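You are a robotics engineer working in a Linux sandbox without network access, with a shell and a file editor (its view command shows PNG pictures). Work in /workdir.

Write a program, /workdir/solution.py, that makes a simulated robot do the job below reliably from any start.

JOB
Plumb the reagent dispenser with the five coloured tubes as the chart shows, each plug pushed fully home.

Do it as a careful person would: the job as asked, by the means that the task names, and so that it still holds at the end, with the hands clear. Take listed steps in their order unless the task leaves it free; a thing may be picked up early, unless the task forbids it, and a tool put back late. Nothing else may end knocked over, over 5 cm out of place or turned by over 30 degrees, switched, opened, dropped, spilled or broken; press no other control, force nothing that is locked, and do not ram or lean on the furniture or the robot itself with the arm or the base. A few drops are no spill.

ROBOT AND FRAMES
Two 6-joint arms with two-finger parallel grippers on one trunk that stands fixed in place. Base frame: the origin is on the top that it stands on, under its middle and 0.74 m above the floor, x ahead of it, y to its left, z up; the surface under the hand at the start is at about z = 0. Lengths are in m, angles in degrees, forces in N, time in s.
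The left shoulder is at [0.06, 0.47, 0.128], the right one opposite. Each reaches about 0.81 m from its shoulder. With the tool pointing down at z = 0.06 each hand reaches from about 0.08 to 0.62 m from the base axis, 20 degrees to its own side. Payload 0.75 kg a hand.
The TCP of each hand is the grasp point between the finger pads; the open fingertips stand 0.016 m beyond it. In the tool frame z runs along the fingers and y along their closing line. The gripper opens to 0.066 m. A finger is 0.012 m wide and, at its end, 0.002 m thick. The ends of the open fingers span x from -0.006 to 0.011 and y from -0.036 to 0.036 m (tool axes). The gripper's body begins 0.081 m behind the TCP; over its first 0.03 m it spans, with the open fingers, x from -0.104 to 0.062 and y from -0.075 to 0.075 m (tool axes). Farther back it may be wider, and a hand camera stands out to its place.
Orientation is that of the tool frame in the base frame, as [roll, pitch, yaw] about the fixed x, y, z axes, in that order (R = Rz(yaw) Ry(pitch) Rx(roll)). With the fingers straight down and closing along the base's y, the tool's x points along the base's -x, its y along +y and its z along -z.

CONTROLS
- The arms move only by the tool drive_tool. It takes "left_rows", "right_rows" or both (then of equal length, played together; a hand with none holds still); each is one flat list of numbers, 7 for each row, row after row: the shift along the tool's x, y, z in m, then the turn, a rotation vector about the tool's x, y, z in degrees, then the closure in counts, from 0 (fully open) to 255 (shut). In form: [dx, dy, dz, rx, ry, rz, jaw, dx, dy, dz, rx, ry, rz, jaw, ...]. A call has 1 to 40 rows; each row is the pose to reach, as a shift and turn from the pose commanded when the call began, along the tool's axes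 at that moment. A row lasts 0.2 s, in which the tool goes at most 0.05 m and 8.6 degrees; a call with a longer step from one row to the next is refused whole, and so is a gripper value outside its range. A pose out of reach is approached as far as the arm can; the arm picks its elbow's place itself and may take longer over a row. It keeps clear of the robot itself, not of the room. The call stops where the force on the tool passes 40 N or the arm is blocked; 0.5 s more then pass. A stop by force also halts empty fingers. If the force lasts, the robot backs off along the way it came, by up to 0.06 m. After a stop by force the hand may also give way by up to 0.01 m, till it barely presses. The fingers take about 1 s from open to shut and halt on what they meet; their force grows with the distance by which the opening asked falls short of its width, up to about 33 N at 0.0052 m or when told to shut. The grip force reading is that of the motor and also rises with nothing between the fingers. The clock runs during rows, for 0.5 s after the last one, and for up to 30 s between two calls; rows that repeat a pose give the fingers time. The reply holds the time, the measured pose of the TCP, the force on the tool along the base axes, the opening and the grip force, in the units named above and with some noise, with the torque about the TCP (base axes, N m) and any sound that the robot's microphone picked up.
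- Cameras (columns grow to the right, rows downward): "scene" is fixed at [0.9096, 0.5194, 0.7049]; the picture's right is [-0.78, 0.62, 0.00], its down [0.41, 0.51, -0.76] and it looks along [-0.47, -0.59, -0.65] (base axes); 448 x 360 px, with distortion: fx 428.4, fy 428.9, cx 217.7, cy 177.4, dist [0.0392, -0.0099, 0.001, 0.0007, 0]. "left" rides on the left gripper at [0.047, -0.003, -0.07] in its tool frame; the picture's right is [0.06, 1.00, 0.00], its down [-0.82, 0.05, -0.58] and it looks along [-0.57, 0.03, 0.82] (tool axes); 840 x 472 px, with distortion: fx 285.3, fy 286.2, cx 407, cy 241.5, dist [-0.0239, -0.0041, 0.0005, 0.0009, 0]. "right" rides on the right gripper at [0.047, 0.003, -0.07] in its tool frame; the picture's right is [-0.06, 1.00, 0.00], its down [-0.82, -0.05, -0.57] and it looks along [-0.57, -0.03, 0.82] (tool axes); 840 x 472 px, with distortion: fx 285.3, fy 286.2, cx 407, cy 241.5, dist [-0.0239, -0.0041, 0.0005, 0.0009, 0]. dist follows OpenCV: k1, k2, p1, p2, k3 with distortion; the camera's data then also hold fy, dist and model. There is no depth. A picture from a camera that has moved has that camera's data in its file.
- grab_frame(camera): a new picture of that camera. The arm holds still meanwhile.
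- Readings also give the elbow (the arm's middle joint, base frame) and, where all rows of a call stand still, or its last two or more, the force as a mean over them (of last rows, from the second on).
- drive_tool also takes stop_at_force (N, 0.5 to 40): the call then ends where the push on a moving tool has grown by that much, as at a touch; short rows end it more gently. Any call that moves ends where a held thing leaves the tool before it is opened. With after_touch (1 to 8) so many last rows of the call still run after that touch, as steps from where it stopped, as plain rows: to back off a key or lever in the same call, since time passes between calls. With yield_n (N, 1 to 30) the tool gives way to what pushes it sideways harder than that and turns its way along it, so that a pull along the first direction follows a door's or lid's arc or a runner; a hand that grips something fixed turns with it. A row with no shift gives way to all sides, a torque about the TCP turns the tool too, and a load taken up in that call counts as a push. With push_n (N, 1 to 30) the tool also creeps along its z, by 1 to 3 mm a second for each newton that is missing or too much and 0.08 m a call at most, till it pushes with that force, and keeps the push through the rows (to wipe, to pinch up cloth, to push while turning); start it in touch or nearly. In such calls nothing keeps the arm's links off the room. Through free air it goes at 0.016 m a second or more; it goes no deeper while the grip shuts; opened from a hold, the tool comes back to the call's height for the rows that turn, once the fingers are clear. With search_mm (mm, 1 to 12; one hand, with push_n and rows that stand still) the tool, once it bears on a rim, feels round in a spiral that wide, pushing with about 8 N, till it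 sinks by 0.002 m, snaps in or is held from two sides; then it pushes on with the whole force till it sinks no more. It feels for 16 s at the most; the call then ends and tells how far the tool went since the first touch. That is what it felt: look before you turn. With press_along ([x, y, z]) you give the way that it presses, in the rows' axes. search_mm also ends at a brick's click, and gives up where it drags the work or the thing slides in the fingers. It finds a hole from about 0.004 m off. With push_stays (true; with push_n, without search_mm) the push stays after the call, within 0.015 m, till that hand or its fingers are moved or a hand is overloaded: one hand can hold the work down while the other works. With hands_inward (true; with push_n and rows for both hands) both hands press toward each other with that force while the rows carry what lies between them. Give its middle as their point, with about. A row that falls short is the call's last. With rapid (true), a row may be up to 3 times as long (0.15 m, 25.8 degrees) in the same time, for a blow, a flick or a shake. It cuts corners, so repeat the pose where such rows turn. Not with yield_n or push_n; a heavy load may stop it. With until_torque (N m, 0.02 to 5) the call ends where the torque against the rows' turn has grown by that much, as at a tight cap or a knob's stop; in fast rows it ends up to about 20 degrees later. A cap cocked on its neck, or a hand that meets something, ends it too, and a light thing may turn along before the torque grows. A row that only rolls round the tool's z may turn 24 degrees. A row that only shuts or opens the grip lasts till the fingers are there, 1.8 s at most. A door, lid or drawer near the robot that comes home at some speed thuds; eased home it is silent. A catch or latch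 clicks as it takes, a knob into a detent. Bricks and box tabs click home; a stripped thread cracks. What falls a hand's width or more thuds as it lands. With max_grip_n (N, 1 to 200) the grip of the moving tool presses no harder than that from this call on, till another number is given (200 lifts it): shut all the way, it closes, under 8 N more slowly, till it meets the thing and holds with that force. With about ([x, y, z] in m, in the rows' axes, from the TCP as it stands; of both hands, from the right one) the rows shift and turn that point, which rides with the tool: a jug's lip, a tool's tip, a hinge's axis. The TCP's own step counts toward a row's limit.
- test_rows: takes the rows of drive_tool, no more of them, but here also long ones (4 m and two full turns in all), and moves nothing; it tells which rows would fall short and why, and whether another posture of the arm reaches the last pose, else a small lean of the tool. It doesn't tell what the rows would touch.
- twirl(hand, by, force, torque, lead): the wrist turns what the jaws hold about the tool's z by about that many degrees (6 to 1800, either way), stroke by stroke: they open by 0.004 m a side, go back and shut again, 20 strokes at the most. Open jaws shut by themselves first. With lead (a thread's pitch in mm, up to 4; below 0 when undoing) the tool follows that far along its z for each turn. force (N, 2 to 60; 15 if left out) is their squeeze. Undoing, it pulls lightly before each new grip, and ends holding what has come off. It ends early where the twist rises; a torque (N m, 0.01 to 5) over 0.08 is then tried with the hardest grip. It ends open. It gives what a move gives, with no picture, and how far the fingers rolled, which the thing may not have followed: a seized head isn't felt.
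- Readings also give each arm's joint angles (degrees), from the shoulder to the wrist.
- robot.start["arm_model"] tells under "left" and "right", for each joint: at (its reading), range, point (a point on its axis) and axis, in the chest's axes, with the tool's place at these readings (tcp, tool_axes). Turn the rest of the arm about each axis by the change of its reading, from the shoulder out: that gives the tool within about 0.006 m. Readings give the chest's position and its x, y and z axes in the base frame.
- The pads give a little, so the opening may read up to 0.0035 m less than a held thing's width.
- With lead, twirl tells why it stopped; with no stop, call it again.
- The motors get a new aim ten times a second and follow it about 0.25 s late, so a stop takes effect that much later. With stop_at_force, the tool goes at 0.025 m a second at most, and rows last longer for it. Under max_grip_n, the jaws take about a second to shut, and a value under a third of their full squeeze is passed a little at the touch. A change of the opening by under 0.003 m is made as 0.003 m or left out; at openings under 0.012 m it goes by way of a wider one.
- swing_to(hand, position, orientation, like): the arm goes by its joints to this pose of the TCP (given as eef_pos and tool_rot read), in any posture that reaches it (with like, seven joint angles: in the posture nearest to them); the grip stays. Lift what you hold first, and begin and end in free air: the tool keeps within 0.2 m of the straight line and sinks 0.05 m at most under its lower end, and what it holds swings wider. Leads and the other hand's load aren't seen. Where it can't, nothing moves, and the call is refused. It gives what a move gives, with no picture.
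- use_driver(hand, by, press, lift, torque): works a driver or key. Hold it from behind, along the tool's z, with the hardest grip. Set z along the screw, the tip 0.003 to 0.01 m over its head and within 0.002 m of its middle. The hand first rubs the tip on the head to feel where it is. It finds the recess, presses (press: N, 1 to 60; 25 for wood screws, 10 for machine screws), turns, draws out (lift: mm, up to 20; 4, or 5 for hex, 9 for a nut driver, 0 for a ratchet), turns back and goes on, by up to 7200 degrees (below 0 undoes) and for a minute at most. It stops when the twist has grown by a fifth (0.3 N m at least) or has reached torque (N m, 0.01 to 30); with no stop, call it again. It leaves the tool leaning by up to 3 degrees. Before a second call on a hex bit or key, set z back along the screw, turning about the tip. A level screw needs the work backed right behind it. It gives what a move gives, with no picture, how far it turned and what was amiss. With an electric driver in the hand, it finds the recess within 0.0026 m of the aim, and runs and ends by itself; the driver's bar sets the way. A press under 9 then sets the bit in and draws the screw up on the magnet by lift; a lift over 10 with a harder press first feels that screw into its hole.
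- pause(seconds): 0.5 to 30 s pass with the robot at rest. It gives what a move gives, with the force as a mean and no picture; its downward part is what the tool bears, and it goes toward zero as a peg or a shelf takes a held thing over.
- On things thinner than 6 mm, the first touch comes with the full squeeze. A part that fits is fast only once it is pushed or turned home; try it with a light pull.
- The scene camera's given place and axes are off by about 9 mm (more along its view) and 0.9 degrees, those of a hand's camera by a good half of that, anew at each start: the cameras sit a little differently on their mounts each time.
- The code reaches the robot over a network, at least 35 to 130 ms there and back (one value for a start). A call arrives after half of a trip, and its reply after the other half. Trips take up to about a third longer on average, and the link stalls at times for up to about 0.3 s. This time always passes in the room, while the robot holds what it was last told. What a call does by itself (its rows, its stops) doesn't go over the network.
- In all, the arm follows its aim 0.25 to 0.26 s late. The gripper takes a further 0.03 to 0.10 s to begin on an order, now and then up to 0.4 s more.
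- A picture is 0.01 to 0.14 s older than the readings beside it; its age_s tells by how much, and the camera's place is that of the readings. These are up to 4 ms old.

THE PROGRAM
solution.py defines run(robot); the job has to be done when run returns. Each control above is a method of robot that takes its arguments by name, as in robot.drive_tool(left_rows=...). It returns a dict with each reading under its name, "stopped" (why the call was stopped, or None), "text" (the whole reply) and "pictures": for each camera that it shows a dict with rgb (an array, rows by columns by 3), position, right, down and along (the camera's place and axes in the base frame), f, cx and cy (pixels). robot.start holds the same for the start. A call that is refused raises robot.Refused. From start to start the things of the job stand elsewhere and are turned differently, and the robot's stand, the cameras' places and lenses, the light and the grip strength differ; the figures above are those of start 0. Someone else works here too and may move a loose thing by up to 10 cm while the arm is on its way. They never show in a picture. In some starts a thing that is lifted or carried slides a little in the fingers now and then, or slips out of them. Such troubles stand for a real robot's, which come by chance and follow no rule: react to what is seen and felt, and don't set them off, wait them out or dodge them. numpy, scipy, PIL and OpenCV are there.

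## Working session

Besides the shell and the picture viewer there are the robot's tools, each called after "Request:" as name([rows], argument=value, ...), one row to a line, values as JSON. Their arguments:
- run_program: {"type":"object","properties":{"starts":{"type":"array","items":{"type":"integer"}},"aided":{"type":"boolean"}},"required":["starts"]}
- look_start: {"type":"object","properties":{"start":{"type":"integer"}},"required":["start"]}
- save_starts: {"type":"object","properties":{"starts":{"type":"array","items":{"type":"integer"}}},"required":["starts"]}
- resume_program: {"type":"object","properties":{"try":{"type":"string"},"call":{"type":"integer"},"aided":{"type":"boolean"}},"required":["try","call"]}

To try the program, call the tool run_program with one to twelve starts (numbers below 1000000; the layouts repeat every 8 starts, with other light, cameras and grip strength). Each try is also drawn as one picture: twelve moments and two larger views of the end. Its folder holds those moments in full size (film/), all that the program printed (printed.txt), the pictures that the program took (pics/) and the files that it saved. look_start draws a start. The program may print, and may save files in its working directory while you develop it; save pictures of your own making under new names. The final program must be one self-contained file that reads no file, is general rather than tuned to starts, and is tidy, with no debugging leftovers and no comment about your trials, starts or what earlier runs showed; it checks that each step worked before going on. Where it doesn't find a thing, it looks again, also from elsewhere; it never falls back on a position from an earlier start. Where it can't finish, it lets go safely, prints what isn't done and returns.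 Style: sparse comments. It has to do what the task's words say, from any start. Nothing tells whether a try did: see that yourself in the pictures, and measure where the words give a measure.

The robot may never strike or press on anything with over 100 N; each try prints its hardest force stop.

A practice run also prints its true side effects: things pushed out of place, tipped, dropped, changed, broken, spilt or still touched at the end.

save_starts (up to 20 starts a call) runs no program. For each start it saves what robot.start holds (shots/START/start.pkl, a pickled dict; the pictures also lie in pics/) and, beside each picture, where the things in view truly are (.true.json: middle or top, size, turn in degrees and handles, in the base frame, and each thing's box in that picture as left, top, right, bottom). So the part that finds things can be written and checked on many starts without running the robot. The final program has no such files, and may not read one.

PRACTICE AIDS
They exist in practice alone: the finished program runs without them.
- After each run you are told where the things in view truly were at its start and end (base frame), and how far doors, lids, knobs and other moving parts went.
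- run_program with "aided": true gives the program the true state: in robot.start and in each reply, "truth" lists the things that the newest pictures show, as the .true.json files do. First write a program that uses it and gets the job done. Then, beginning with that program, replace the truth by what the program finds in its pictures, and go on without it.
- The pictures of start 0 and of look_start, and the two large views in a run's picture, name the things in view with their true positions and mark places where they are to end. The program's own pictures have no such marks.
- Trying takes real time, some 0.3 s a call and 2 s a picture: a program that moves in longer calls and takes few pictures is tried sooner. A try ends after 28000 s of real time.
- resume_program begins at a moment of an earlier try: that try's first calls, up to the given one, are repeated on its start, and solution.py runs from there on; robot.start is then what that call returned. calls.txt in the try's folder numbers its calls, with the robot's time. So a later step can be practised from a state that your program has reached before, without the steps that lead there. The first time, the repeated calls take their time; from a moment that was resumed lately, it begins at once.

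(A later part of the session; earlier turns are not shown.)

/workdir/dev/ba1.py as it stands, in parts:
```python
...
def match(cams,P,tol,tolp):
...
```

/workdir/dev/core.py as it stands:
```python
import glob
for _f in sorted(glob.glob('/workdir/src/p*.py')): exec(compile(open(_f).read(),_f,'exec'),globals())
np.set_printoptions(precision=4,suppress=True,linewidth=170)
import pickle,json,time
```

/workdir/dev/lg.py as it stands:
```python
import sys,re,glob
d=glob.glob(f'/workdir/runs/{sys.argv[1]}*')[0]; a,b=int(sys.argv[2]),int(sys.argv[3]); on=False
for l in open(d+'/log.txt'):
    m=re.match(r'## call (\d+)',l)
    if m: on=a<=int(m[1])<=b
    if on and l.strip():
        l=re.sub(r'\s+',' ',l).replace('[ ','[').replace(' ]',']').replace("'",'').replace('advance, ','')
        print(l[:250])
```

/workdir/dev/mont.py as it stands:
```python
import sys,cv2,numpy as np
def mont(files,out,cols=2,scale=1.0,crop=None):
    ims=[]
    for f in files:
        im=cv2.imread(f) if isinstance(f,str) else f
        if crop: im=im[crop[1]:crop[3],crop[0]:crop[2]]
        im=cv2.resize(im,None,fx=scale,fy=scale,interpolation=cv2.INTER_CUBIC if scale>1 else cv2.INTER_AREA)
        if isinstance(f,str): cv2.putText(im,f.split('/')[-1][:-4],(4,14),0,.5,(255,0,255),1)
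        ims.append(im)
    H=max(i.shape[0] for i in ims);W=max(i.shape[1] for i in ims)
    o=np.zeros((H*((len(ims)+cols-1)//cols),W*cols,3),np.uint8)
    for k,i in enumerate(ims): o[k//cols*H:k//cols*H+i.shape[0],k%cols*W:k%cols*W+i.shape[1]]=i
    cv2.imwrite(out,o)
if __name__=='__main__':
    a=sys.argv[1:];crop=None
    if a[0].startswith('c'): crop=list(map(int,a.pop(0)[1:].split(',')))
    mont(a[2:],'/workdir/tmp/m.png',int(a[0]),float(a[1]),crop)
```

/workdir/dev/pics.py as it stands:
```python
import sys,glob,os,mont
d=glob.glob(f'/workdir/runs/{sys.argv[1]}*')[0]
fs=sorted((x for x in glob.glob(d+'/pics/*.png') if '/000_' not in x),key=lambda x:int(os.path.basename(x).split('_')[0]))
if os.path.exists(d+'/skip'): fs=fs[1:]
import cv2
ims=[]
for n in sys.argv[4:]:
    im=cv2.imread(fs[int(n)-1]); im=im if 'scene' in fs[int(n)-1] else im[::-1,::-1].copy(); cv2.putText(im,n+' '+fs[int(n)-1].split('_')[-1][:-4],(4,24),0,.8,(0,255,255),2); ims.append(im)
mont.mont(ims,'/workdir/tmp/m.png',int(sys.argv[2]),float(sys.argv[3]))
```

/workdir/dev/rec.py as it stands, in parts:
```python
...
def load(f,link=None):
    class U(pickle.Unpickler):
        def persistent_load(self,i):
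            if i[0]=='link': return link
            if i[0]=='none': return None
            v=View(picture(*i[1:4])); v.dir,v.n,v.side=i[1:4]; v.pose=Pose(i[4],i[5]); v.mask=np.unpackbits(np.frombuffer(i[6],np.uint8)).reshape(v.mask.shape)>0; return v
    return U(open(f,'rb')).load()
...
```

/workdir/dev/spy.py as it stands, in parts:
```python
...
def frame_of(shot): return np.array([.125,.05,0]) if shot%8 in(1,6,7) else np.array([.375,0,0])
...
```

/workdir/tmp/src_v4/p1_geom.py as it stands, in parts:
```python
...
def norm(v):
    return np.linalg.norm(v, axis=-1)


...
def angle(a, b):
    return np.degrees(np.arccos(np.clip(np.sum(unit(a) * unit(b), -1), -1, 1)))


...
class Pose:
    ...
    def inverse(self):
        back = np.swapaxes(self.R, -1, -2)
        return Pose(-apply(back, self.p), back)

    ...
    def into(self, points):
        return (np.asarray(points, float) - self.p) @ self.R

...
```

```bash
cd /workdir/dev; python lg.py 033_start20 0 800 | cut -c1-230 | head -230
```

```text
## call 43 t=154 cpu=73 orange seated [] held [] unsure [] 
 follow 21 [0.1 -0.3 1.7 0.7 0.5 0.1] tilt 90 
 follow 22 [-1.2 -1.3 0.2 -0.1 -0.2 0.7] tilt 90 
 held r 23 gap 0.0147 pad [-0.4 -0.1 -2.8] lean 56.3 chg 1.7 3.4 0.79 
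## call 59 t=196 cpu=74 orange seated [] held [r] unsure [] 
 hanging want [0.11 0.09 0.07] at [0.086 0.09 0.071] held r [0.112 0.109 0.359] [0.08 0.31 0.95] tilt 10 cost 6.2 lean 53 clear 16 
 hanging want [0.11 0.09 0.07] at [0.109 0.087 0.069] held r [0.141 0.105 0.357] [0.08 0.32 0.95] tilt 11 cost 2.3 lean 53 clear 16 
 follow 28 [0.9 3.5 2.1 -2.1 3. -16.9] tilt 13 
 follow 29 [-0.5 0.6 0. -0.3 -0.1 0.7] tilt 12 
 held l 30 gap 0.014 pad [-1. -0. -1.1] lean 52.1 chg 0.9 0.8 0.76 
 held r 31 gap 0.0147 pad [-0.6 -0.2 -2.9] lean 55.3 chg 0.2 1.2 0.73 
## call 82 t=237 cpu=79 orange seated [] held [l, r] unsure [] 
 held l 32 gap 0.014 pad [-1.4 -0.1 -1.] lean 51.4 chg 0.4 0.9 0.62 
 port nozzle hd 85 fix [-0.3 -0.7 -0.5 -0.2 -0. -0.3] 20 0.51 tip [1.1 -0.4 4.1] tilt 1.0 
 [1N 10.0] [4N 8.1] held l 33 gap 0.0131 pad [1. 0.3 -1.2] lean 48.1 chg 2.5 3.3 0.67 
 [8N 6.7] [11N 6.4] [14N 6.1] [17N 5.6] [20N 5.1] [23N 2.6] [26N -4.9] [0N -5.0] home nozzle 34 2.1 true [4.4] d13 e17 
## call 103 t=274 cpu=80 orange seated [nozzle] held [r] unsure [] 
 held r 35 gap 0.0147 pad [-1.6 -0.1 -2.3] lean 52.8 chg 1.1 2.7 0.84 
 port pump OUT hd -96 fix [0.2 0.1 -0.2 -0.2 0.1 0.1] 29 0.52 tip [0.3 0.6 5.1] tilt 2.3 
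 [1N 10.7] [4N 7.0] held r 36 gap 0.0147 pad [-1.6 -0.1 -2.3] lean 50.1 chg 0.1 2.7 0.77 
 [8N 5.1] [11N 5.0] [14N 0.9 snap] [0N 0.7] home pump OUT 37 0.8 true [-0.6] d13 e19 
 traced [38, 39, 40, 41, 42] {orange: 430} cpu 5 
## call 134 t=333 cpu=90 blue seated [] held [] unsure [] 
 follow 45 [1.6 1.9 1. 0.2 -0.7 0.7] tilt 90 
 follow 46 [-0.2 -0.4 -0.1 -0.3 0. -0.5] tilt 90 
 held l 47 gap 0.0147 pad [-1.5 0. -1.3] lean 54.3 chg 0.2 1.3 0.9 
## call 149 t=354 cpu=92 blue seated [] held [l] unsure [] 
 hanging want [0.11 -0.09 0.07] at [0.066 -0.064 0.059] held l [0.113 -0.113 0.365] [0.09 -0.34 0.94] tilt 31 cost 4.5 lean 75 clear 9 
 hanging want [0.11 -0.06 0.07] at [0.128 -0.058 0.073] held l [0.17 -0.094 0.376] [0.18 -0.3 0.94] tilt 19 cost 3.3 lean 65 clear 16 
 follow 52 [15.7 -6.1 6.9 -3.4 -5.2 -16.3] tilt 20 
 follow 53 [-2.5 -11.3 6.5 -6.6 -6.1 -26.6] tilt 23 
 TROUBLE 170 the fingers did not close on the plug [([0.171, -0.095, 0.378], -60.0, 158), ([0.138, -0.088, 0.092], -43.0, 14)] [catch, close_in, grab] 
## call 171 t=397 cpu=97 blue seated [] held [l] unsure [] 
 hanging want [0.11 -0.09 0.07] at [0.084 -0.094 0.079] held l [0.113 -0.11 0.365] [0.09 -0.34 0.94] tilt 17 cost 3.7 lean 53 clear 16 
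 follow 56 [1.4 -0.4 4.1 8.3 4. 22.4] tilt 14 
 follow 57 [-0.5 -1.3 -0.1 -7.1 -7.1 -55.1] tilt 12 
 held l 58 gap 0.0147 pad [-1.4 0.1 -1.4] lean 53.7 chg 0.2 0.8 0.7 
 held r 59 gap 0.0129 pad [-1.4 -0. -0.3] lean 54.1 chg 2.0 1.2 0.7 
## call 189 t=423 cpu=100 blue seated [] held [l, r] unsure [] 
 held l 60 gap 0.0147 pad [-2.3 0.1 -0.8] lean 52.3 chg 1.1 1.8 0.58 
 port valve 1 hd 107 fix [0.5 -1. 0.3 -0. -0. -0.1] 40 0.67 tip [1.3 0.1 5.9] tilt 2.1 
 [1N 10.4] [4N 6.5] held l 61 gap 0.0147 pad [-2.1 0.1 -0.7] lean 50.7 chg 0.2 1.7 0.82 
 [8N 4.7] [11N 0.5 snap] [0N 0.3] home valve 1 62 1.3 true [-0.6] d13 e18 
## call 204 t=449 cpu=101 blue seated [valve 1] held [r] unsure [] 
 held r 63 gap 0.0129 pad [-2.6 0.1 -0.3] lean 56.4 chg 1.3 2.4 0.53 
 port bottle C hd -80 fix [-0.5 0. -0.9 0. 0.2 0.2] 39 0.59 tip [-2.3 -1. 3.] tilt 2.5 
 [1N 10.3] [4N 7.4] held r 64 gap 0.0129 pad [-2.2 -0. -0.3] lean 56.4 chg 0.4 0.2 0.43 0.47 0.49 0.48 0.44 0.37 0.41 
 [8N 1.5 snap] [0N 1.5] home bottle C 65 0.6 true [-0.6] d13 e13 
 traced [66, 67, 68, 69, 70] {orange: 496, blue: 616} cpu 5 
## call 234 t=510 cpu=109 red seated [] held [] unsure [] 
 follow 73 [0.9 -0.7 -0.4 2.1 -0.7 0.3] tilt 90 
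 follow 74 [0.1 -0.6 0.3 -0. -0. 0.7] tilt 90 
 held r 75 gap 0.0147 pad [-0.4 -0.1 -0.9] lean 52.6 chg 0.4 1.2 0.7 
## call 250 t=536 cpu=111 red seated [] held [r] unsure [] 
 hanging want [0.11 -0.06 0.13] at [0.106 -0.069 0.108] held r [0.095 -0.031 0.549] [-0.26 0.49 0.83] tilt 3 cost 1.9 lean 47 clear 16 
 follow 78 [-2.2 9.2 7.1 4.1 0.8 -20.1] tilt 2 
 follow 79 [0.1 0.2 -0.5 0.8 0.4 9.5] tilt 3 
 held l 80 gap 0.0147 pad [-1.4 0.1 1.] lean 47.0 chg 1.5 0.3 0.93 
 held r 81 gap 0.0147 pad [-0.2 -0.1 -1.1] lean 53.8 chg 0.3 1.5 0.85 
## call 267 t=562 cpu=114 red seated [] held [l, r] unsure [] 
 held l 82 gap 0.0147 pad [-2.3 0.1 1.1] lean 44.9 chg 1.0 2.2 0.83 
 port valve 2 hd 110 fix [-0.1 -0.7 0.4 0.1 0. -0.1] 45 0.76 tip [0.5 0.6 4.9] tilt 2.2 
 [1N 9.5] [4N 6.8] held l 83 gap 0.0147 pad [-2.1 0.1 1.] lean 45.6 chg 0.2 0.7 0.78 
 [8N 4.4] [11N 0.6 snap] [0N 0.5] home valve 2 84 1.2 true [-0.6] d13 e23 
## call 283 t=594 cpu=119 red seated [valve 2] held [r] unsure [] 
 held r 85 gap 0.0147 pad [-0.5 -0. -0.2] lean 52.7 chg 1.0 1.2 0.71 
 port bottle A hd -89 fix [-0.2 0.5 -1.6 0. 0.2 0.2] 46 0.66 tip [0.7 0.9 4.5] tilt 1.2 
 [1N 11.2] [4N 9.3] held r 86 gap 0.0147 pad [2.7 0.2 0.] lean 54.7 chg 3.2 2.1 0.56 
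 [8N 6.6] [11N 2.1 snap] [0N 2.1] home bottle A 87 1.1 true [-0.6] d13 e16 
 traced [88, 89, 90, 91, 92, 93, 94] {orange: 485, blue: 561, red: 849} cpu 7 
## call 318 t=677 cpu=130 yellow seated [] held [] unsure [] 
 follow 97 [0.5 0.5 0.2 0.6 -2.3 0.2] tilt 90 
 <drag l c327 534 deepest 19> follow 98 [-0.4 0.4 0. -0. 0.1 -0.5] tilt 90 
 <drag l c329 1515 deepest 31> <drag l c330 495 deepest 32> <drag l c332 1852 deepest 32> held l 99 gap 0.0147 pad [0.6 0.2 -2.4] lean 54.4 chg 1.6 1.3 0.81 
## call 334 t=711 cpu=134 yellow seated [] held [l] unsure [] 
 hanging want [0.11 0.03 0.13] at [0.099 0.031 0.121] held l [0.113 0.011 0.528] [0.09 -0.35 0.93] tilt 21 cost 3.4 lean 53 clear 16 
 follow 102 [9. 4.7 -9.9 1.7 7.2 -18.2] tilt 14 
 follow 103 [-0.2 -1.5 0.8 1.3 1.1 -1.1] tilt 13 
 <drag r c345 482 deepest 18> <drag r c346 151 deepest 18> held l 104 gap 0.0147 pad [-0.1 0.2 -2.5] lean 55.0 chg 0.7 0.6 0.69 
 held r 105 gap 0.014 pad [0.1 -0.1 1.2] lean 51.7 chg 0.5 1.2 0.67 
## call 350 t=746 cpu=141 yellow seated [] held [l, r] unsure [] 
 <drag r c350 377 deepest 21> held l 106 gap 0.0147 pad [-2.5 -0.2 -1.9] lean 50.2 chg 2.3 5.1 0.62 
 port valve 3 hd 47 fix [0.1 -0.5 1.1 0. -0.2 -0.3] 46 0.77 tip [0.2 0.3 5.6] tilt 4.8 
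 <drag l c355 176 deepest 6> held l 107 gap 0.0147 pad [-3.2 0. -2.] lean 52.3 chg 0.8 2.6 0.45 0.31 0.35 0.54 0.43 0.53 0.48 
 port valve 3 hd 43 fix [0.2 -0.4 1.3 0. -0.1 -0.3] 41 0.69 tip [-1.3 0.5 5.8] tilt 2.7 
 <drag l c358 121 deepest 7> [1N 10.4] [4N 10.4] [1N 10.6] [4N 10.5] <drag l c366 107 deepest 8> [1N 10.4] [4N 10.3] held l 108 gap 0.0147 pad [-2. -0.1 -2.1] lean 49.1 chg 1.4 3.3 0.54 
 port valve 3 hd 46 fix [-0.3 -1.3 0.6 -0. -0.1 -0.3] 44 0.71 tip [2.6 0.7 6.5] tilt 3.1 
 [1N 9.5] [4N 8.1] [7N 5.4] held l 109 gap 0.0147 pad [-6.5 -0.4 -4.6] lean 67.9 chg 5.7 18.8 0.32 0.41 0.39 0.43 0.34 0.33 0.45 
 <drag l c379 174 deepest 9> 
 TROUBLE 380 the plug has tipped in the fingers [([-0.03, -0.226, 0.155], 166.0, 8), ([-0.001, 0.0, 0.096], -132.0, 2)] [insert, find_bore] 
## call 380 t=795 cpu=146 yellow seated [] held [l, r] unsure [] 
 <drag r c381 372 deepest 10> held r 110 gap 0.0129 pad [0.6 -0.3 1.] lean 50.4 chg 0.5 1.6 0.6 
 port bottle B hd -166 fix [0.1 -0.9 -0.6 0.1 0.6 0.3] 50 0.74 tip [0.7 0. 3.] tilt 1.5 
 [1N 11.9] [4N 11.8] [1N 12.7] [4N 12.8] [1N 12.0] [4N 12.0] held r 111 gap 0.0129 pad [1.6 -0.2 0.5] lean 77.0 chg 1.7 26.5 0.49 0.37 0.34 0.5 0.63 0.72 0.63 
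 port bottle B hd -164 fix [0.3 -0.4 -0.2 0.4 0.2 0.4] 49 0.73 tip [-7.3 0.8 6.6] tilt 26.3 
 <drag r c398 371 deepest 11> held r 112 gap 0.0129 pad [3.4 -0.2 1.3] lean 78.9 chg 1.9 2.0 0.67 
 port bottle B hd -164 fix [0.3 -0.4 -1.4 -0.2 0.2 0.1] 25 0.43 tip [1. -0.4 3.1] tilt 2.8 
 [1N 10.6] [4N 9.9] held r 113 gap 0.0129 pad [3. -0.1 1.2] lean 78.4 chg 0.4 0.5 0.55 
 [8N 9.7] [11N 9.3] [14N 8.9] [17N 8.8] [20N 1.8] 
 TROUBLE 414 the arm was stopped: stopped in row 3 (right hand): the force on the tool passed its limit at 40 N (the readings are from after the stop); the commanded pose is now the measured one [([0.069, -0.21, 0.008], -62.0, 90)
## call 414 t=842 cpu=149 yellow seated [bottle B] held [l] unsure [bottle B] 
 home bottle B 114 None true [] d13 e16 
 <drag r c416 122 deepest 11> <drag r c417 170 deepest 12> <drag r c420 202 deepest 11> 
 TROUBLE 421 the fingers did not close on the plug [([0.069, -0.21, 0.008], -61.0, 90), ([-0.004, -0.004, 0.129], -131.0, 17)] [retake, grab] 
## call 421 t=853 cpu=151 yellow seated [] held [l] unsure [] 
 laid l [0.167 0.419 0.016] 75 dip 0 
## call 428 t=878 cpu=156 yellow seated [] held [] unsure [] 
 follow 117 [-1.3 -0.1 0.5 -1.1 -1.3 1.5] tilt 90 
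 follow 118 [-0.4 -0.2 -0. -0.1 -0.1 -0.2] tilt 90 
 held l 119 gap 0.0129 pad [-2.8 -0.2 -0.7] lean 50.1 chg 2.4 3.1 0.6 
## call 444 t=902 cpu=159 yellow seated [] held [l] unsure [] 
 hanging want [0.11 0.06 0.13] at [0.098 0.021 0.136] held l [0.131 0.05 0.527] [0.4 -0.13 0.91] tilt 58 cost 3.7 lean 65 clear 13 
 follow 122 [-0.2 0.7 -1.7 -14.7 5.1 -13.8] tilt 62 
 follow 123 [-0.1 0.1 0.4 -2.7 4.2 7.4] tilt 67 
 held l 124 gap 0.0129 pad [-3. -0. -1.2] lean 55.3 chg 0.4 5.3 0.67 
 held r 125 gap 0.0129 pad [0.1 -0.2 -3.9] lean 66.5 chg 1.8 1.6 0.8 
## call 462 t=935 cpu=163 yellow seated [] held [l, r] unsure [] STUCK 
 laid l [0.164 0.36 0.009] 75 dip 0 
## call 467 t=949 cpu=165 yellow seated [] held [r] unsure [] 
 hanging want [0.11 0. 0.1] at [0.161 -0.014 0.11] held r [0.112 0.007 0.502] [0.04 0.14 0.99] tilt 51 cost 3.2 lean 53 clear 16 
 follow 129 [-3.4 2.5 1.5 6.1 -10.3 -7.3] tilt 47 
 follow 130 [0.5 0.1 0.7 -0.4 0.7 -0.9] tilt 48 
 held l 131 gap 0.0147 pad [-0. 0.1 -1.3] lean 53.1 chg 0.5 0.3 0.8 
 held r 132 gap 0.0129 pad [-0.7 0.1 -4.1] lean 67.5 chg 1.0 1.0 0.85 
## call 486 t=996 cpu=173 yellow seated [] held [l, r] unsure [] 
 held l 133 gap 0.0145 pad [0.6 -0. -1.5] lean 51.2 chg 0.7 2.0 0.84 
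 port valve 3 hd 46 fix [-0.1 -0.2 0.8 -0. -0.1 -0.3] 45 0.79 tip [0.3 -0.3 3.9] tilt 1.5 
 [1N 10.0] [4N 7.3] held l 134 gap 0.0145 pad [0.8 -0.1 -1.6] lean 46.9 chg 0.3 4.3 0.71 
 [8N 5.2] [11N 4.8] [14N -0.4 snap] [0N -0.7] <drag l c500 203 deepest 11> home valve 3 135 1.0 true [-0.6] d13 e20 
## call 503 t=1032 cpu=179 yellow seated [valve 3] held [r] unsure [] 
 held r 136 gap 0.0129 pad [1.4 -0.2 -3.5] lean 73.1 chg 1.9 5.7 0.56 
 port bottle B hd -156 fix [-0.2 -1.2 -1.6 0.1 0.3 0.4] 46 0.67 tip [-1.3 2.1 3.1] tilt 6.1 
 held r 137 gap 0.0129 pad [2.3 -0.2 -3.3] lean 76.2 chg 0.7 3.1 0.68 
 port bottle B hd -154 fix [0.2 -1.3 -1.2 -0. 0.4 0.4] 27 0.47 tip [0.3 -0.1 4.5] tilt 3.1 
 [1N 10.8] [4N 8.6] held r 138 gap 0.0129 pad [2.5 -0.2 -3.2] lean 76.6 chg 0.2 0.4 0.62 
 [8N 8.4] [11N 7.8] [14N 7.6] [17N 6.6] [20N 1.4 snap] [0N 1.3] home bottle B 139 0.5 true [-0.6] d13 e-5 
 traced [140, 141, 142, 143, 144, 145, 146] {orange: 629, blue: 533, red: 858, yellow: 769} cpu 6 
## call 545 t=1122 cpu=190 green seated [] held [] unsure [] 
 follow 149 [0. -0.3 -1.2 -0. -1. 0.2] tilt 90 
 <drag l c554 833 deepest 24> follow 150 [0.6 1.1 0. -0. 0.2 0.] tilt 90 
 <drag l c556 1570 deepest 33> <drag l c559 2186 deepest 34> held l 151 gap 0.0147 pad [0. 0.1 -2.7] lean 47.7 chg 2.0 1.0 0.72 
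## call 561 t=1150 cpu=193 green seated [] held [l] unsure [] 
 <drag l c561 141 deepest 13> hanging want [0.14 0.06 0.13] at [0.146 0.061 0.164] held l [0.153 0.024 0.397] [0.2 -0.65 0.74] tilt 28 cost 2.9 lean 47 clear 16 
 follow 154 [3.8 4.8 2.5 14.3 7.4 -49.4] tilt 23 
 follow 155 [-2.4 -0.1 1.2 -1.1 2.6 -0.6] tilt 20 
 held l 156 gap 0.0147 pad [0.4 0. -2.8] lean 46.9 chg 0.4 0.9 0.71 
 held r 157 gap 0.0145 pad [1.7 -0.1 -0.8] lean 47.4 chg 2.1 0.4 0.84 
## call 578 t=1185 cpu=199 green seated [] held [l, r] unsure [] 
 held r 158 gap 0.0145 pad [1.9 -0.2 -0.8] lean 48.5 chg 0.2 1.2 0.79 
 port pump IN hd -134 fix [-0.2 -0.4 0.3 0. 0.2 0.3] 37 0.79 tip [-1. -0.4 3.3] tilt 1.4 
 [1N 10.4] [4N 6.5] held r 159 gap 0.0138 pad [1.9 -0. -0.8] lean 45.0 chg 0.2 3.6 0.84 
 [8N 4.9] [11N 4.1] [14N 3.7] [17N 1.1] [20N -4.2 snap] [0N -4.5] <drag r c594 178 deepest 8> home pump IN 160 0.7 true [-0.6] d13 e23 
## call 597 t=1218 cpu=200 green seated [pump IN] held [l] unsure [] 
 held l 161 gap 0.0145 pad [-1.4 0.1 -2.3] lean 41.2 chg 1.6 5.7 0.62 
 port valve OUT hd 33 fix [-0.3 -0.3 0.9 -0. 0. -0.2] 12 0.23 tip [-0.4 0.6 4.6] tilt 5.8 
 held l 162 gap 0.0145 pad [-8. -0.2 -7.8] lean 84.9 chg 10.0 43.7 0.13 0.18 0.18 0.14 0.23 0.38 0.43 
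 port valve OUT hd 35 fix [0.2 -0.5 1. -0. 0.1 -0.3] 26 0.65 tip [-24.3 2.3 11.1] tilt 43.8 
 held l 163 gap 0.0145 pad [-2.7 0.4 -8.7] lean 127.1 chg 3.3 42.3 0.38 0.25 0.24 0.32 0.52 0.53 0.46 
 port valve OUT hd 37 fix [-0.3 -0.9 1.2 -0. -0.3 -0.4] 17 0.29 tip [-9.9 -1.3 17.] tilt 64.5 
 <drag l c608 2807 deepest 24> <drag l c609 477 deepest 23> held l 164 gap 0.0147 pad [-1.2 0.4 -17.7] lean 130.3 chg 8.9 3.6 0.44 0.17 0.13 0.41 0.33 0.47 0.37 
 port valve OUT hd 37 fix [0.2 -0.7 0.7 -0.1 -0.1 -0.3] 7 0.5 tip [-8.7 -0.8 8.9] tilt 34.7 
 <drag l c611 793 deepest 21> 
 TROUBLE 612 a pose is out of reach [([0.001, 0.102, 0.082], -48.0, 3), ([-0.015, 0.025, 0.11], -154.0, 50)] [insert, find_bore, align, settle, slide, straight] 
## call 612 t=1244 cpu=204 green seated [pump IN] held [l] unsure [] 
 <drag l c612 670 deepest 22> laid l [0.111 0.111 0.012] 44 dip 0 
## call 617 t=1256 cpu=206 green seated [pump IN] held [] unsure [] 
 follow 167 [2.3 3.3 1.7 19.4 -6.4 -20.] tilt 45 
 follow 168 [0.7 -0.2 0.4 -8.3 1.4 9.9] tilt 47 
 TROUBLE 631 the fingers did not close on the plug [([0.058, 0.027, 0.012], 31.0, 68), ([0.054, 0.076, 0.026], -138.0, 33)] [pick, close_in, grab] 
## call 632 t=1279 cpu=209 green seated [pump IN] held [] unsure [] 
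 TROUBLE 641 the plug is no longer where it was [([0.115, 0.026, 0.009], 109.0, 97), ([0.077, 0.073, 0.007], -107.0, 88)] [pick, close_in] 
## call 641 t=1296 cpu=212 green seated [pump IN] held [] unsure [] 
 follow 174 [-0.6 2. 0.3 -0.2 1.2 3.6] tilt 90 
 follow 175 [0.4 -0.2 0. 0.1 -0. -0.9] tilt 90 
 <drag l c655 143 deepest 10> held l 176 gap 0.0129 pad [-3.8 0.3 -0.8] lean 78.2 chg 1.6 7.9 0.53 
## call 657 t=1318 cpu=215 green seated [pump IN] held [l] unsure [] 
 laid l [0.115 0.151 0.013] 45 dip 15 
## call 662 t=1328 cpu=217 green seated [pump IN] held [] unsure [] 
 follow 179 [-1.5 0.5 1. -0.8 -0.7 -1.5] tilt 90 
 follow 180 [-0.5 -0.3 0. -0.3 -0.3 -0.2] tilt 90 
 held l 181 gap 0.0129 pad [-2.3 0. -2.3] lean 97.2 chg 2.1 7.9 0.53 
## call 678 t=1353 cpu=220 green seated [pump IN] held [l] unsure [] 
 laid l [0.115 0.121 0.009] 30 dip 0 
## call 683 t=1361 cpu=221 green seated [pump IN] held [] unsure [] 
 follow 184 [-1.1 0.4 -0.7 0. -0.5 -1.2] tilt 90 
 <drag l c692 203 deepest 16> follow 185 [0.6 0.5 0. 0.1 0.2 1.3] tilt 90 
 <drag l c694 770 deepest 31> <drag l c696 890 deepest 31> held l 186 gap 0.0129 pad [1. -0.1 -1.9] lean 72.7 chg 1.1 2.8 0.67 
## call 698 t=1386 cpu=224 green seated [pump IN] held [l] unsure [] 
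```

```bash
cd /workdir/dev; python pics.py 033_start20 3 0.62 106 107 108 109 110 111 161 162 163
```

```text
(no output)
```

View /workdir/tmp/m.png

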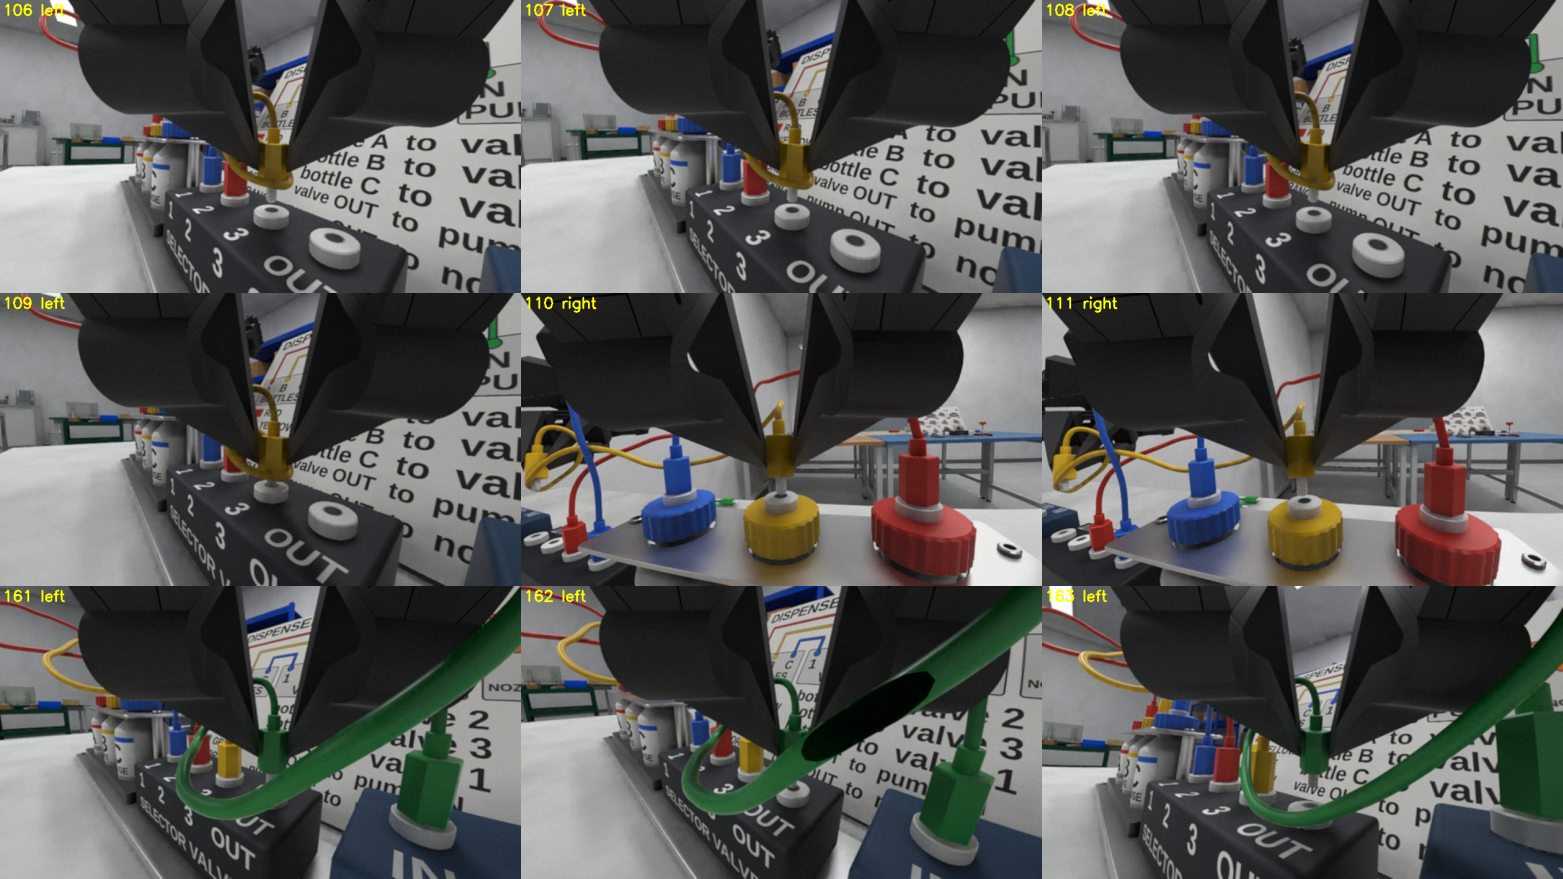

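```bash
cd /workdir/runs/033_start20; ls | head -60 | tr '\n' ' '; echo; sed -n '383,400p' calls.txt | cut -c1-260
```

```text
calls.txt film film.png log.txt looks.pkl m.png o.png pics printed.txt read103.pkl read134.pkl read149.pkl read171.pkl read189.pkl read204.pkl read234.pkl read250.pkl read267.pkl read283.pkl read318.pkl read334.pkl read350.pkl read380.pkl read414.pkl read421.pkl read428.pkl read43.pkl read444.pkl read462.pkl read467.pkl read486.pkl read503.pkl read545.pkl read561.pkl read578.pkl read59.pkl read597.pkl read612.pkl read617.pkl read632.pkl read641.pkl read657.pkl read662.pkl read678.pkl read683.pkl read698.pkl read82.pkl solution.py start.pkl state103.pkl state134.pkl state149.pkl state171.pkl state189.pkl state204.pkl state234.pkl state250.pkl state267.pkl state283.pkl state318.pkl 
383 801.8 s drive_tool
384 802.2 s grab_frame
385 803.4 s drive_tool
386 804.4 s drive_tool
387 805.9 s drive_tool
388 807.2 s drive_tool
389 808.2 s drive_tool
390 809.4 s drive_tool
391 811.6 s drive_tool
392 813.2 s drive_tool
393 814.1 s drive_tool
394 815.7 s drive_tool
395 817.4 s drive_tool
396 818.4 s drive_tool
397 819.4 s drive_tool
398 819.6 s grab_frame
399 821.9 s drive_tool
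400 822.2 s grab_frame
```

```bash
cd /workdir/dev; python - <<'E'
import cv2,glob,os
d='/workdir/runs/033_start20'
fs=sorted((x for x in glob.glob(d+'/pics/*.png') if '/000_' not in x),key=lambda x:int(os.path.basename(x).split('_')[0]))
import numpy as np
ims=[cv2.resize(cv2.imread(fs[n-1])[::-1,::-1][170:400,340:500],None,fx=2.4,fy=2.4,interpolation=cv2.INTER_CUBIC) for n in (110,111,112,113)]
cv2.imwrite('/workdir/tmp/m.png',np.hstack(ims))
E
```

```text
(no output)
```

View /workdir/tmp/m.png

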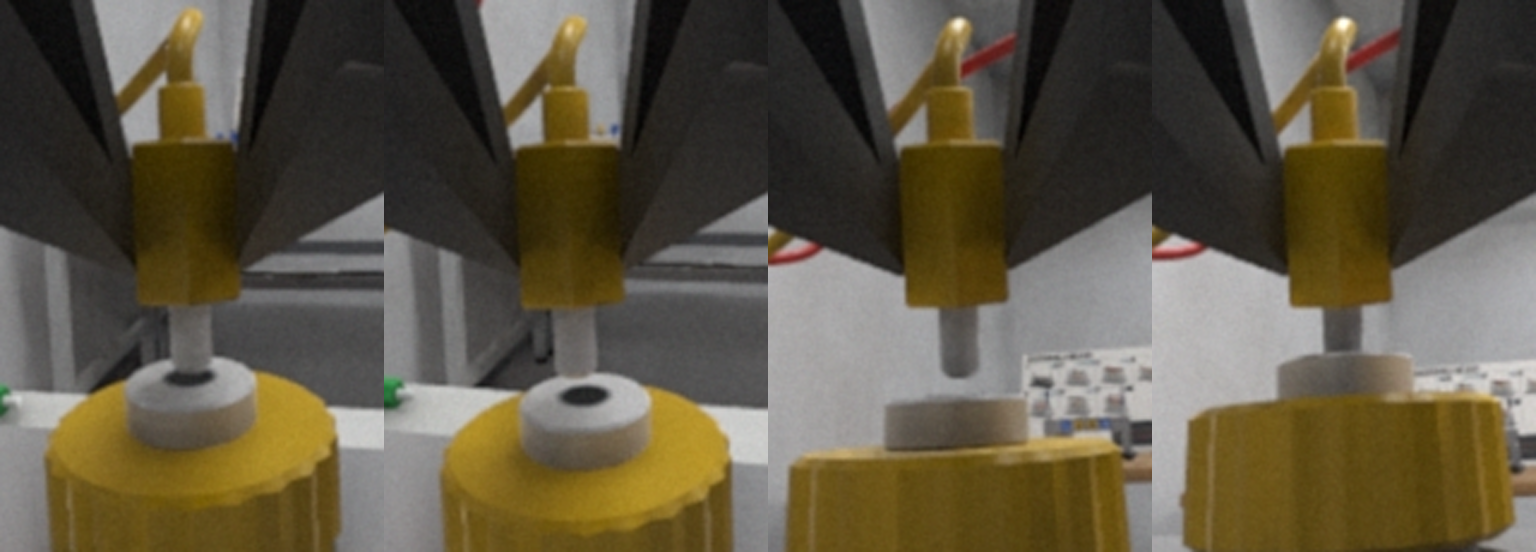

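```bash
cd /workdir/dev; python - <<'E'
from rec import *
L=pickle.load(open('/workdir/runs/033_start20/looks.pkl','rb'))
e=[e for e in L if e['n']==110][0]
for t in e['truth']:
    if 'yellow' in t['name']: print(t)
import os
for d in sorted(glob.glob('/workdir/runs/*')):
    if os.path.exists(d+'/looks.pkl') and os.path.exists(d+'/log.txt'):
        L=pickle.load(open(d+'/looks.pkl','rb')); n=sum(1 for e in L if 0.0115<e['gap']<0.0175 and e.get('truth')); print(os.path.basename(d),len(L),n,end='; ')
E
cat draw.py | head -40; du -sh /workdir/runs; df -h /workdir | tail -1
```

```text
{'name': 'yellow tube', 'centre': [0.388, -0.088, 0.143], 'corners': [[0.368, 0.002, 0.115], [0.378, -0.225, 0.16], [0.404, -0.213, 0.167], [0.397, 0.0, 0.125]], 'top_z': 0.172}
{'name': 'yellow plug', 'centre': [0.375, -0.225, 0.141], 'size': [0.014, 0.016, 0.04], 'yaw': 166.0, 'tilt': 7, 'foot_top_z': [0.12, 0.162]}
{'name': 'yellow plug', 'centre': [0.37, -0.004, 0.132], 'size': [0.014, 0.016, 0.04], 'yaw': -131.0, 'tilt': 17, 'foot_top_z': [0.111, 0.154]}
029_start1 90 26; 029_start3 260 62; 030_start3 49 8; 031_start12 618 119; 031_start13 474 103; 031_start8 869 32; 032_start16 192 41; 033_start17 12 0; 033_start19 221 39; 033_start20 185 54; 033_start21 181 45; 033_start22 17 0; 033_start24 189 47; from core import *
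def canvas(view,scale=1):
    im=np.clip(view.rgb[...,::-1]*210,0,255).astype(np.uint8)
    im=cv2.resize(im,None,fx=scale,fy=scale,interpolation=cv2.INTER_CUBIC)
    m=cv2.resize(view.mask.astype(np.uint8),None,fx=scale,fy=scale,interpolation=cv2.INTER_NEAREST)
    cv2.drawContours(im,cv2.findContours(m,cv2.RETR_LIST,cv2.CHAIN_APPROX_NONE)[0],-1,(255,255,0),1)
    return im
def dots(im,view,P,col=(255,0,255),scale=1,r=1):
    for u in view.project(np.reshape(P,(-1,3))):
        u=(u+.5)*scale-.5
        if -5<u[0]<im.shape[1]+5 and -5<u[1]<im.shape[0]+5: cv2.circle(im,tuple(np.round(u*16).astype(int).tolist()),r*16,col,-1,cv2.LINE_AA,4)
def readtool(st,s): return Pose(st[s+'_eef_pos'],Rotation.from_euler('xyz',st[s+'_tool_rot'],degrees=True).as_matrix())
2.4G	/workdir/runs
/dev/vda        252G  4.0G   78G   5% /
```

```bash
cd /workdir/dev; cat > h0.py <<'E'
from spy import *
# dataset of held-plug pictures with true lean candidates
rows=[]
for d in sorted(glob.glob('/workdir/runs/0[23]*')):
    if not (os.path.exists(d+'/looks.pkl') and os.path.exists(d+'/log.txt')): continue
    L={e['n']:e for e in pickle.load(open(d+'/looks.pkl','rb'))}; F=frame_of(int(d.split('start')[1])); col=None
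    for l in open(d+'/log.txt'):
        m=re.match(r'## call \d+ \S+ \S+ (\w+)',l)
        if m: col=m[1]
        for m in re.finditer(r'held ([lr]) (\d+) gap (\S+) pad \[([^\]]*)\] lean (\S+) chg (\S+) (\S+) ([\d. ]*)',l):
            e=L.get(int(m[2]))
            if not e or not e.get('truth') or not col: continue
            tool=e['pose']@e['mount'].inverse(); T=[t for t in e['truth'] if t['name']==col+' plug']
            if not T: continue
            t=min(T,key=lambda t:norm(np.array(t['centre'])-F-tool.out(PAD))); c=tool.into(np.array(t['centre'])-F)
            if norm(c-PAD)>.025: continue
            leans=np.arange(-180,180,.25); ax=ry(leans)[...,2]@tool.R.T; err=np.abs(angle(ax,-UP)-t['tilt'])
            k=[i for i in range(len(leans)) if err[i]<=err[i-1] and err[i]<err[(i+1)%len(leans)]]
            rows.append(dict(d=d,n=int(m[2]),col=col,side=m[1],gap=float(m[3]),pad=np.array(m[4].split(),float),lean=float(m[5]),chg=float(m[7]),shares=m[8],cands=[(leans[i],round(err[i],1)) for i in k],c=c,tilt=t['tilt'],yaw=t['yaw']))
pickle.dump(rows,open('held.pkl','wb'))
for r in rows:
    if '033' in r['d']: print(r['d'][-2:],r['n'],r['side'],r['col'][0],r['gap'],'est',r['lean'],'true',[f'{a:.0f}' for a,b in r['cands'] if -30<a<150],'|',r['shares'][:5],end=' ## ' if r['n']%2 else '\n')
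print(len(rows))
E
python h0.py | cut -c1-250
```

```text
19 20 r o 0.0146 est 51.8 true ['53'] | 0.82
19 25 l o 0.0128 est 54.0 true ['38', '57'] | 0.93 ## 19 26 r o 0.0146 est 54.4 true ['52', '98'] | 0.86
19 27 l o 0.0128 est 53.1 true ['52', '56'] | 0.75 ## 19 28 l o 0.0128 est 51.7 true ['50', '56'] | 0.62
19 30 r o 0.0146 est 51.7 true ['52', '56'] | 0.82
19 31 r o 0.0146 est 50.6 true ['51', '53'] | 0.75 ## 19 41 l b 0.0146 est 55.5 true ['53'] | 0.8 ## 19 46 l b 0.0146 est 49.8 true ['53', '97'] | 0.62
19 47 r b 0.0128 est 55.3 true ['37', '56'] | 0.9 ## 19 48 l b 0.0146 est 52.3 true ['47', '53'] | 0.9
19 49 l b 0.0146 est 51.2 true ['53'] | 0.71 ## 19 51 r b 0.0128 est 54.0 true ['55'] | 0.72 ## 19 52 r b 0.0128 est 55.6 true ['52', '56'] | 0.52
19 62 r r 0.0146 est 51.5 true ['54'] | 0.86
19 67 l r 0.0144 est 53.1 true ['52'] | 0.91 ## 19 68 r r 0.0146 est 51.4 true ['53', '71'] | 0.95
19 69 l r 0.0144 est 53.4 true ['52', '54'] | 0.8 ## 19 70 l r 0.014 est 52.1 true ['53', '54'] | 0.72
19 72 r r 0.0146 est 51.9 true ['50', '52'] | 0.62
19 73 r r 0.0146 est 48.1 true ['51', '52'] | 0.6 ## 19 85 l y 0.0146 est 51.6 true ['54'] | 0.81 ## 19 90 l y 0.0146 est 51.6 true ['53', '97'] | 0.78
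19 91 r y 0.0146 est 46.4 true ['48', '61'] | 0.92 ## 19 92 l y 0.0146 est 52.4 true ['50', '54'] | 0.9
19 93 l y 0.0146 est 50.6 true ['52'] | 0.74 ## 19 95 r y 0.0144 est 47.7 true ['45', '47'] | 0.85 ## 19 96 r y 0.0144 est 48.5 true ['48'] | 0.77
19 109 r g 0.0146 est 123.8 true ['120'] | 0.6 ## 19 114 r g 0.0146 est 56.1 true ['53'] | 0.77
19 126 l g 0.014 est 52.2 true ['23', '54'] | 0.87
19 127 r g 0.0146 est 56.6 true ['52', '95'] | 0.81 ## 19 128 r g 0.0146 est 54.2 true ['53', '61'] | 0.84
19 129 r g 0.0146 est 55.1 true ['52', '56'] | 0.68 ## 19 131 l g 0.0128 est 20.2 true ['50', '54'] | 0.24  ## 19 132 l g 0.0128 est 17.6 true ['-14', '54'] | 0.24 
19 133 l g 0.0128 est 17.4 true ['54'] | 0.58 ## 19 134 l g 0.0128 est 15.5 true ['54'] | 0.5
19 176 r g 0.0142 est 57.6 true ['47', '59'] | 0.84
20 23 r o 0.0147 est 56.3 true ['53'] | 0.79 ## 20 30 l o 0.014 est 52.1 true ['35', '56'] | 0.76
20 31 r o 0.0147 est 55.3 true ['52', '98'] | 0.73 ## 20 32 l o 0.014 est 51.4 true ['48', '56'] | 0.62
20 33 l o 0.0131 est 48.1 true ['45', '57'] | 0.67 ## 20 35 r o 0.0147 est 52.8 true ['53', '57'] | 0.84 ## 20 36 r o 0.0147 est 50.1 true ['53'] | 0.77
20 47 l b 0.0147 est 54.3 true ['53'] | 0.9 ## 20 58 l b 0.0147 est 53.7 true ['53', '97'] | 0.7
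20 59 r b 0.0129 est 54.1 true ['38', '57'] | 0.7 ## 20 60 l b 0.0147 est 52.3 true ['52', '56'] | 0.58
20 61 l b 0.0147 est 50.7 true ['51', '53'] | 0.82 ## 20 63 r b 0.0129 est 56.4 true ['52', '56'] | 0.53 ## 20 64 r b 0.0129 est 56.4 true ['56', '57'] | 0.43 
20 75 r r 0.0147 est 52.6 true ['53'] | 0.7 ## 20 80 l r 0.0147 est 47.0 true ['41', '47'] | 0.93
20 81 r r 0.0147 est 53.8 true ['54', '92'] | 0.85 ## 20 82 l r 0.0147 est 44.9 true ['46', '48'] | 0.83
20 83 l r 0.0147 est 45.6 true ['42', '48'] | 0.78 ## 20 85 r r 0.0147 est 52.7 true ['54'] | 0.71 ## 20 86 r r 0.0147 est 54.7 true ['52', '54'] | 0.56
20 99 l y 0.0147 est 54.4 true ['53'] | 0.81 ## 20 104 l y 0.0147 est 55.0 true ['53', '97'] | 0.69
20 105 r y 0.014 est 51.7 true ['44', '56'] | 0.67 ## 20 106 l y 0.0147 est 50.2 true ['52', '58'] | 0.62
20 107 l y 0.0147 est 52.3 true ['50'] | 0.45  ## 20 108 l y 0.0147 est 49.1 true ['51', '53'] | 0.54
20 109 l y 0.0147 est 67.9 true ['47', '51'] | 0.32  ## 20 110 r y 0.0129 est 50.4 true ['45', '59'] | 0.6
20 111 r y 0.0129 est 77.0 true ['40', '62'] | 0.49  ## 20 112 r y 0.0129 est 78.9 true ['62', '92'] | 0.67
20 113 r y 0.0129 est 78.4 true ['62', '94'] | 0.55 ## 20 119 l y 0.0129 est 50.1 true ['65'] | 0.6 ## 20 124 l y 0.0129 est 55.3 true ['65', '85'] | 0.67
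20 125 r y 0.0129 est 66.5 true ['70'] | 0.8 ## 20 131 l y 0.0147 est 53.1 true ['15', '51'] | 0.8 ## 20 132 r y 0.0129 est 67.5 true ['68', '82'] | 0.85
20 133 l y 0.0145 est 51.2 true ['52', '54'] | 0.84 ## 20 134 l y 0.0145 est 46.9 true ['50', '52'] | 0.71
20 136 r y 0.0129 est 73.1 true ['64', '72'] | 0.56
20 137 r y 0.0129 est 76.2 true ['71', '76'] | 0.68 ## 20 138 r y 0.0129 est 76.6 true ['71', '79'] | 0.62
20 151 l g 0.0147 est 47.7 true ['46'] | 0.72 ## 20 156 l g 0.0147 est 46.9 true ['46', '134'] | 0.71
20 157 r g 0.0145 est 47.4 true ['48', '84'] | 0.84 ## 20 158 r g 0.0145 est 48.5 true ['46', '48'] | 0.79
20 159 r g 0.0138 est 45.0 true ['46', '50'] | 0.84 ## 20 161 l g 0.0145 est 41.2 true ['45', '49'] | 0.62 ## 20 162 l g 0.0145 est 84.9 true ['37', '45'] | 0.13 
20 163 l g 0.0145 est 127.1 true ['45', '81'] | 0.38  ## 20 164 l g 0.0147 est 130.3 true ['46', '146'] | 0.44 
20 176 l g 0.0129 est 78.2 true ['75'] | 0.53
20 181 l g 0.0129 est 97.2 true ['93'] | 0.53 ## 20 186 l g 0.0129 est 72.7 true ['70'] | 0.67
21 19 l b 0.0147 est 55.0 true ['54'] | 0.81 ## 21 26 l b 0.0147 est 51.5 true ['53', '97'] | 0.71
21 27 r b 0.0129 est 56.9 true ['37', '56'] | 0.64 ## 21 28 l b 0.0147 est 52.6 true ['48', '56'] | 0.73
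21 29 l b 0.0146 est 51.1 true ['50', '54'] | 0.74 ## 21 31 r b 0.0129 est 58.8 true ['56', '58'] | 0.62 ## 21 32 r b 0.0129 est 57.5 true ['56', '62'] | 0.49 
21 42 r r 0.0147 est 51.6 true ['53'] | 0.73
21 47 l r 0.013 est 53.8 true ['52', '56'] | 0.94 ## 21 48 r r 0.0147 est 51.4 true ['55', '95'] | 0.65
21 49 l r 0.0129 est 54.1 true ['51', '56'] | 0.81 ## 21 50 l r 0.0129 est 52.6 true ['52', '57'] | 0.66
21 52 r r 0.0147 est 50.6 true ['48', '54'] | 0.52
21 53 r r 0.0146 est 48.8 true ['46', '54'] | 0.46  ## 21 54 r r 0.0146 est 50.5 true ['43', '55'] | 0.49 
21 65 r o 0.0147 est 52.6 true ['53'] | 0.75 ## 21 70 l o 0.0146 est 51.7 true ['53'] | 0.89
21 71 r o 0.0147 est 52.3 true ['53', '97'] | 0.65 ## 21 72 l o 0.0146 est 51.6 true ['49', '55'] | 0.72
21 73 l o 0.0146 est 51.4 true ['48', '54'] | 0.68 ## 21 75 r o 0.0147 est 52.2 true ['52', '54'] | 0.81 ## 21 76 r o 0.0147 est 49.6 true ['50', '54'] | 0.66
21 89 l y 0.0147 est 54.0 true ['52'] | 0.9 ## 21 98 l y 0.0147 est 50.2 true ['52', '98'] | 0.75
21 99 r y 0.0129 est 48.5 true ['64', '71'] | 0.53 ## 21 100 l y 0.0147 est 50.6 true ['47', '53'] | 0.89
21 101 l y 0.0147 est 51.7 true ['49', '53'] | 0.89 ## 21 102 l y 0.0147 est 51.3 true ['49', '53'] | 0.78
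21 104 r y 0.0129 est 76.8 true ['34', '64'] | 0.35 
21 105 r y 0.0129 est 79.8 true ['63', '91'] | 0.73 ## 21 106 r y 0.0128 est 80.7 true ['64', '96'] | 0.7
21 107 r y 0.0128 est 81.9 true ['63', '99'] | 0.61 ## 21 113 r y 0.0128 est 117.9 true ['118'] | 0.64 ## 21 118 r y 0.0129 est 103.2 true ['105'] | 0.62
21 123 r y 0.0129 est 88.6 true ['91'] | 0.68 ## 21 128 r y 0.0128 est 88.6 true ['90'] | 0.61
21 133 r y 0.0129 est 104.5 true ['105'] | 0.68 ## 21 138 r y 0.013 est 89.0 true ['90'] | 0.58
21 143 r y 0.0129 est 90.3 true ['90'] | 0.56 ## 21 148 r y 0.0129 est 88.4 true ['90'] | 0.64
21 153 r y 0.013 est 89.2 true ['90'] | 0.6 ## 21 158 r y 0.0131 est 92.5 true ['94'] | 0.63
21 163 r y 0.0128 est 89.1 true ['90'] | 0.64 ## 21 168 r y 0.0139 est 92.8 true ['94'] | 0.52
21 180 l g 0.0147 est 54.8 true ['52'] | 0.8
24 23 r o 0.0143 est 50.5 true ['52'] | 0.66 ## 24 28 l o 0.013 est 52.9 true ['47', '54'] | 0.81
24 29 r o 0.014 est 51.6 true ['53', '97'] | 0.59 ## 24 30 l o 0.013 est 57.4 true ['50', '56'] | 0.51
24 31 l o 0.013 est 61.8 true ['57'] | 0.44  ## 24 32 l o 0.0127 est 20.3 true ['59'] | 0.28 
24 33 l o 0.0127 est 52.0 true ['22', '58'] | 0.4 0 ## 24 34 l o 0.0127 est 51.1 true ['34', '58'] | 0.58
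24 35 l o 0.0127 est 47.5 true ['39', '57'] | 0.47  ## 24 39 r o 0.014 est 51.0 true ['51', '52'] | 0.59 ## 24 40 r o 0.013 est 45.2 true ['49', '53'] | 0.53
24 51 l b 0.0146 est 56.6 true ['53'] | 0.88 ## 24 56 l b 0.0146 est 55.3 true ['55', '95'] | 0.81
24 57 r b 0.013 est 58.1 true ['41', '58'] | 0.75 ## 24 58 l b 0.0146 est 52.5 true ['53', '57'] | 0.74
24 59 l b 0.0146 est 50.1 true ['50', '54'] | 0.69 ## 24 61 r b 0.013 est 58.1 true ['57', '59'] | 0.69 ## 24 62 r b 0.013 est 57.9 true ['58', '59'] | 0.51
24 73 r r 0.013 est 50.2 true ['52'] | 0.56 ## 24 78 l r 0.013 est 53.2 true ['49', '57'] | 0.68
24 79 r r 0.013 est 52.0 true ['52', '98'] | 0.62 ## 24 80 l r 0.013 est 53.6 true ['50', '56'] | 0.62
24 81 l r 0.013 est 50.7 true ['50', '56'] | 0.67 ## 24 83 r r 0.013 est 56.4 true ['51', '53'] | 0.56 ## 24 84 r r 0.013 est 53.3 true ['53', '60'] | 0.64
24 85 r r 0.013 est 54.1 true ['53', '57'] | 0.42  ## 24 97 l y 0.0146 est 50.6 true ['127'] | 0.88 ## 24 102 l y 0.0143 est 58.9 true ['60'] | 0.82
24 107 l y 0.0146 est 54.8 true ['53'] | 0.76 ## 24 124 l y 0.013 est 51.7 true ['53'] | 0.76
24 133 l y 0.013 est 51.9 true ['52', '92'] | 0.91 ## 24 134 r y 0.0146 est 51.3 true ['56', '68'] | 0.88
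24 135 l y 0.013 est 56.6 true ['46', '58'] | 0.62 ## 24 136 l y 0.013 est 57.9 true ['56', '57'] | 0.53
24 137 l y 0.013 est 51.4 true ['56', '58'] | 0.86 ## 24 139 r y 0.0146 est 52.6 true ['50', '53'] | 0.77 ## 24 140 r y 0.0146 est 52.2 true ['52', '54'] | 0.73
24 154 r g 0.0149 est 127.8 true ['127'] | 0.55
24 159 r g 0.013 est 75.2 true ['62'] | 0.43  ## 24 164 r g 0.0149 est 52.7 true ['53'] | 0.87
24 171 l g 0.0138 est 46.9 true ['39', '48'] | 0.83 ## 24 172 r g 0.0146 est 51.9 true ['53', '94'] | 0.59
24 173 l g 0.0138 est 48.4 true ['44', '50'] | 0.88 ## 24 174 l g 0.013 est 57.6 true ['48'] | 0.76
24 176 r g 0.0146 est 53.4 true ['50', '54'] | 0.76
24 177 r g 0.0146 est 54.7 true ['54'] | 0.79 ## 24 178 r g 0.0146 est 52.3 true ['54', '55'] | 0.76
549
```

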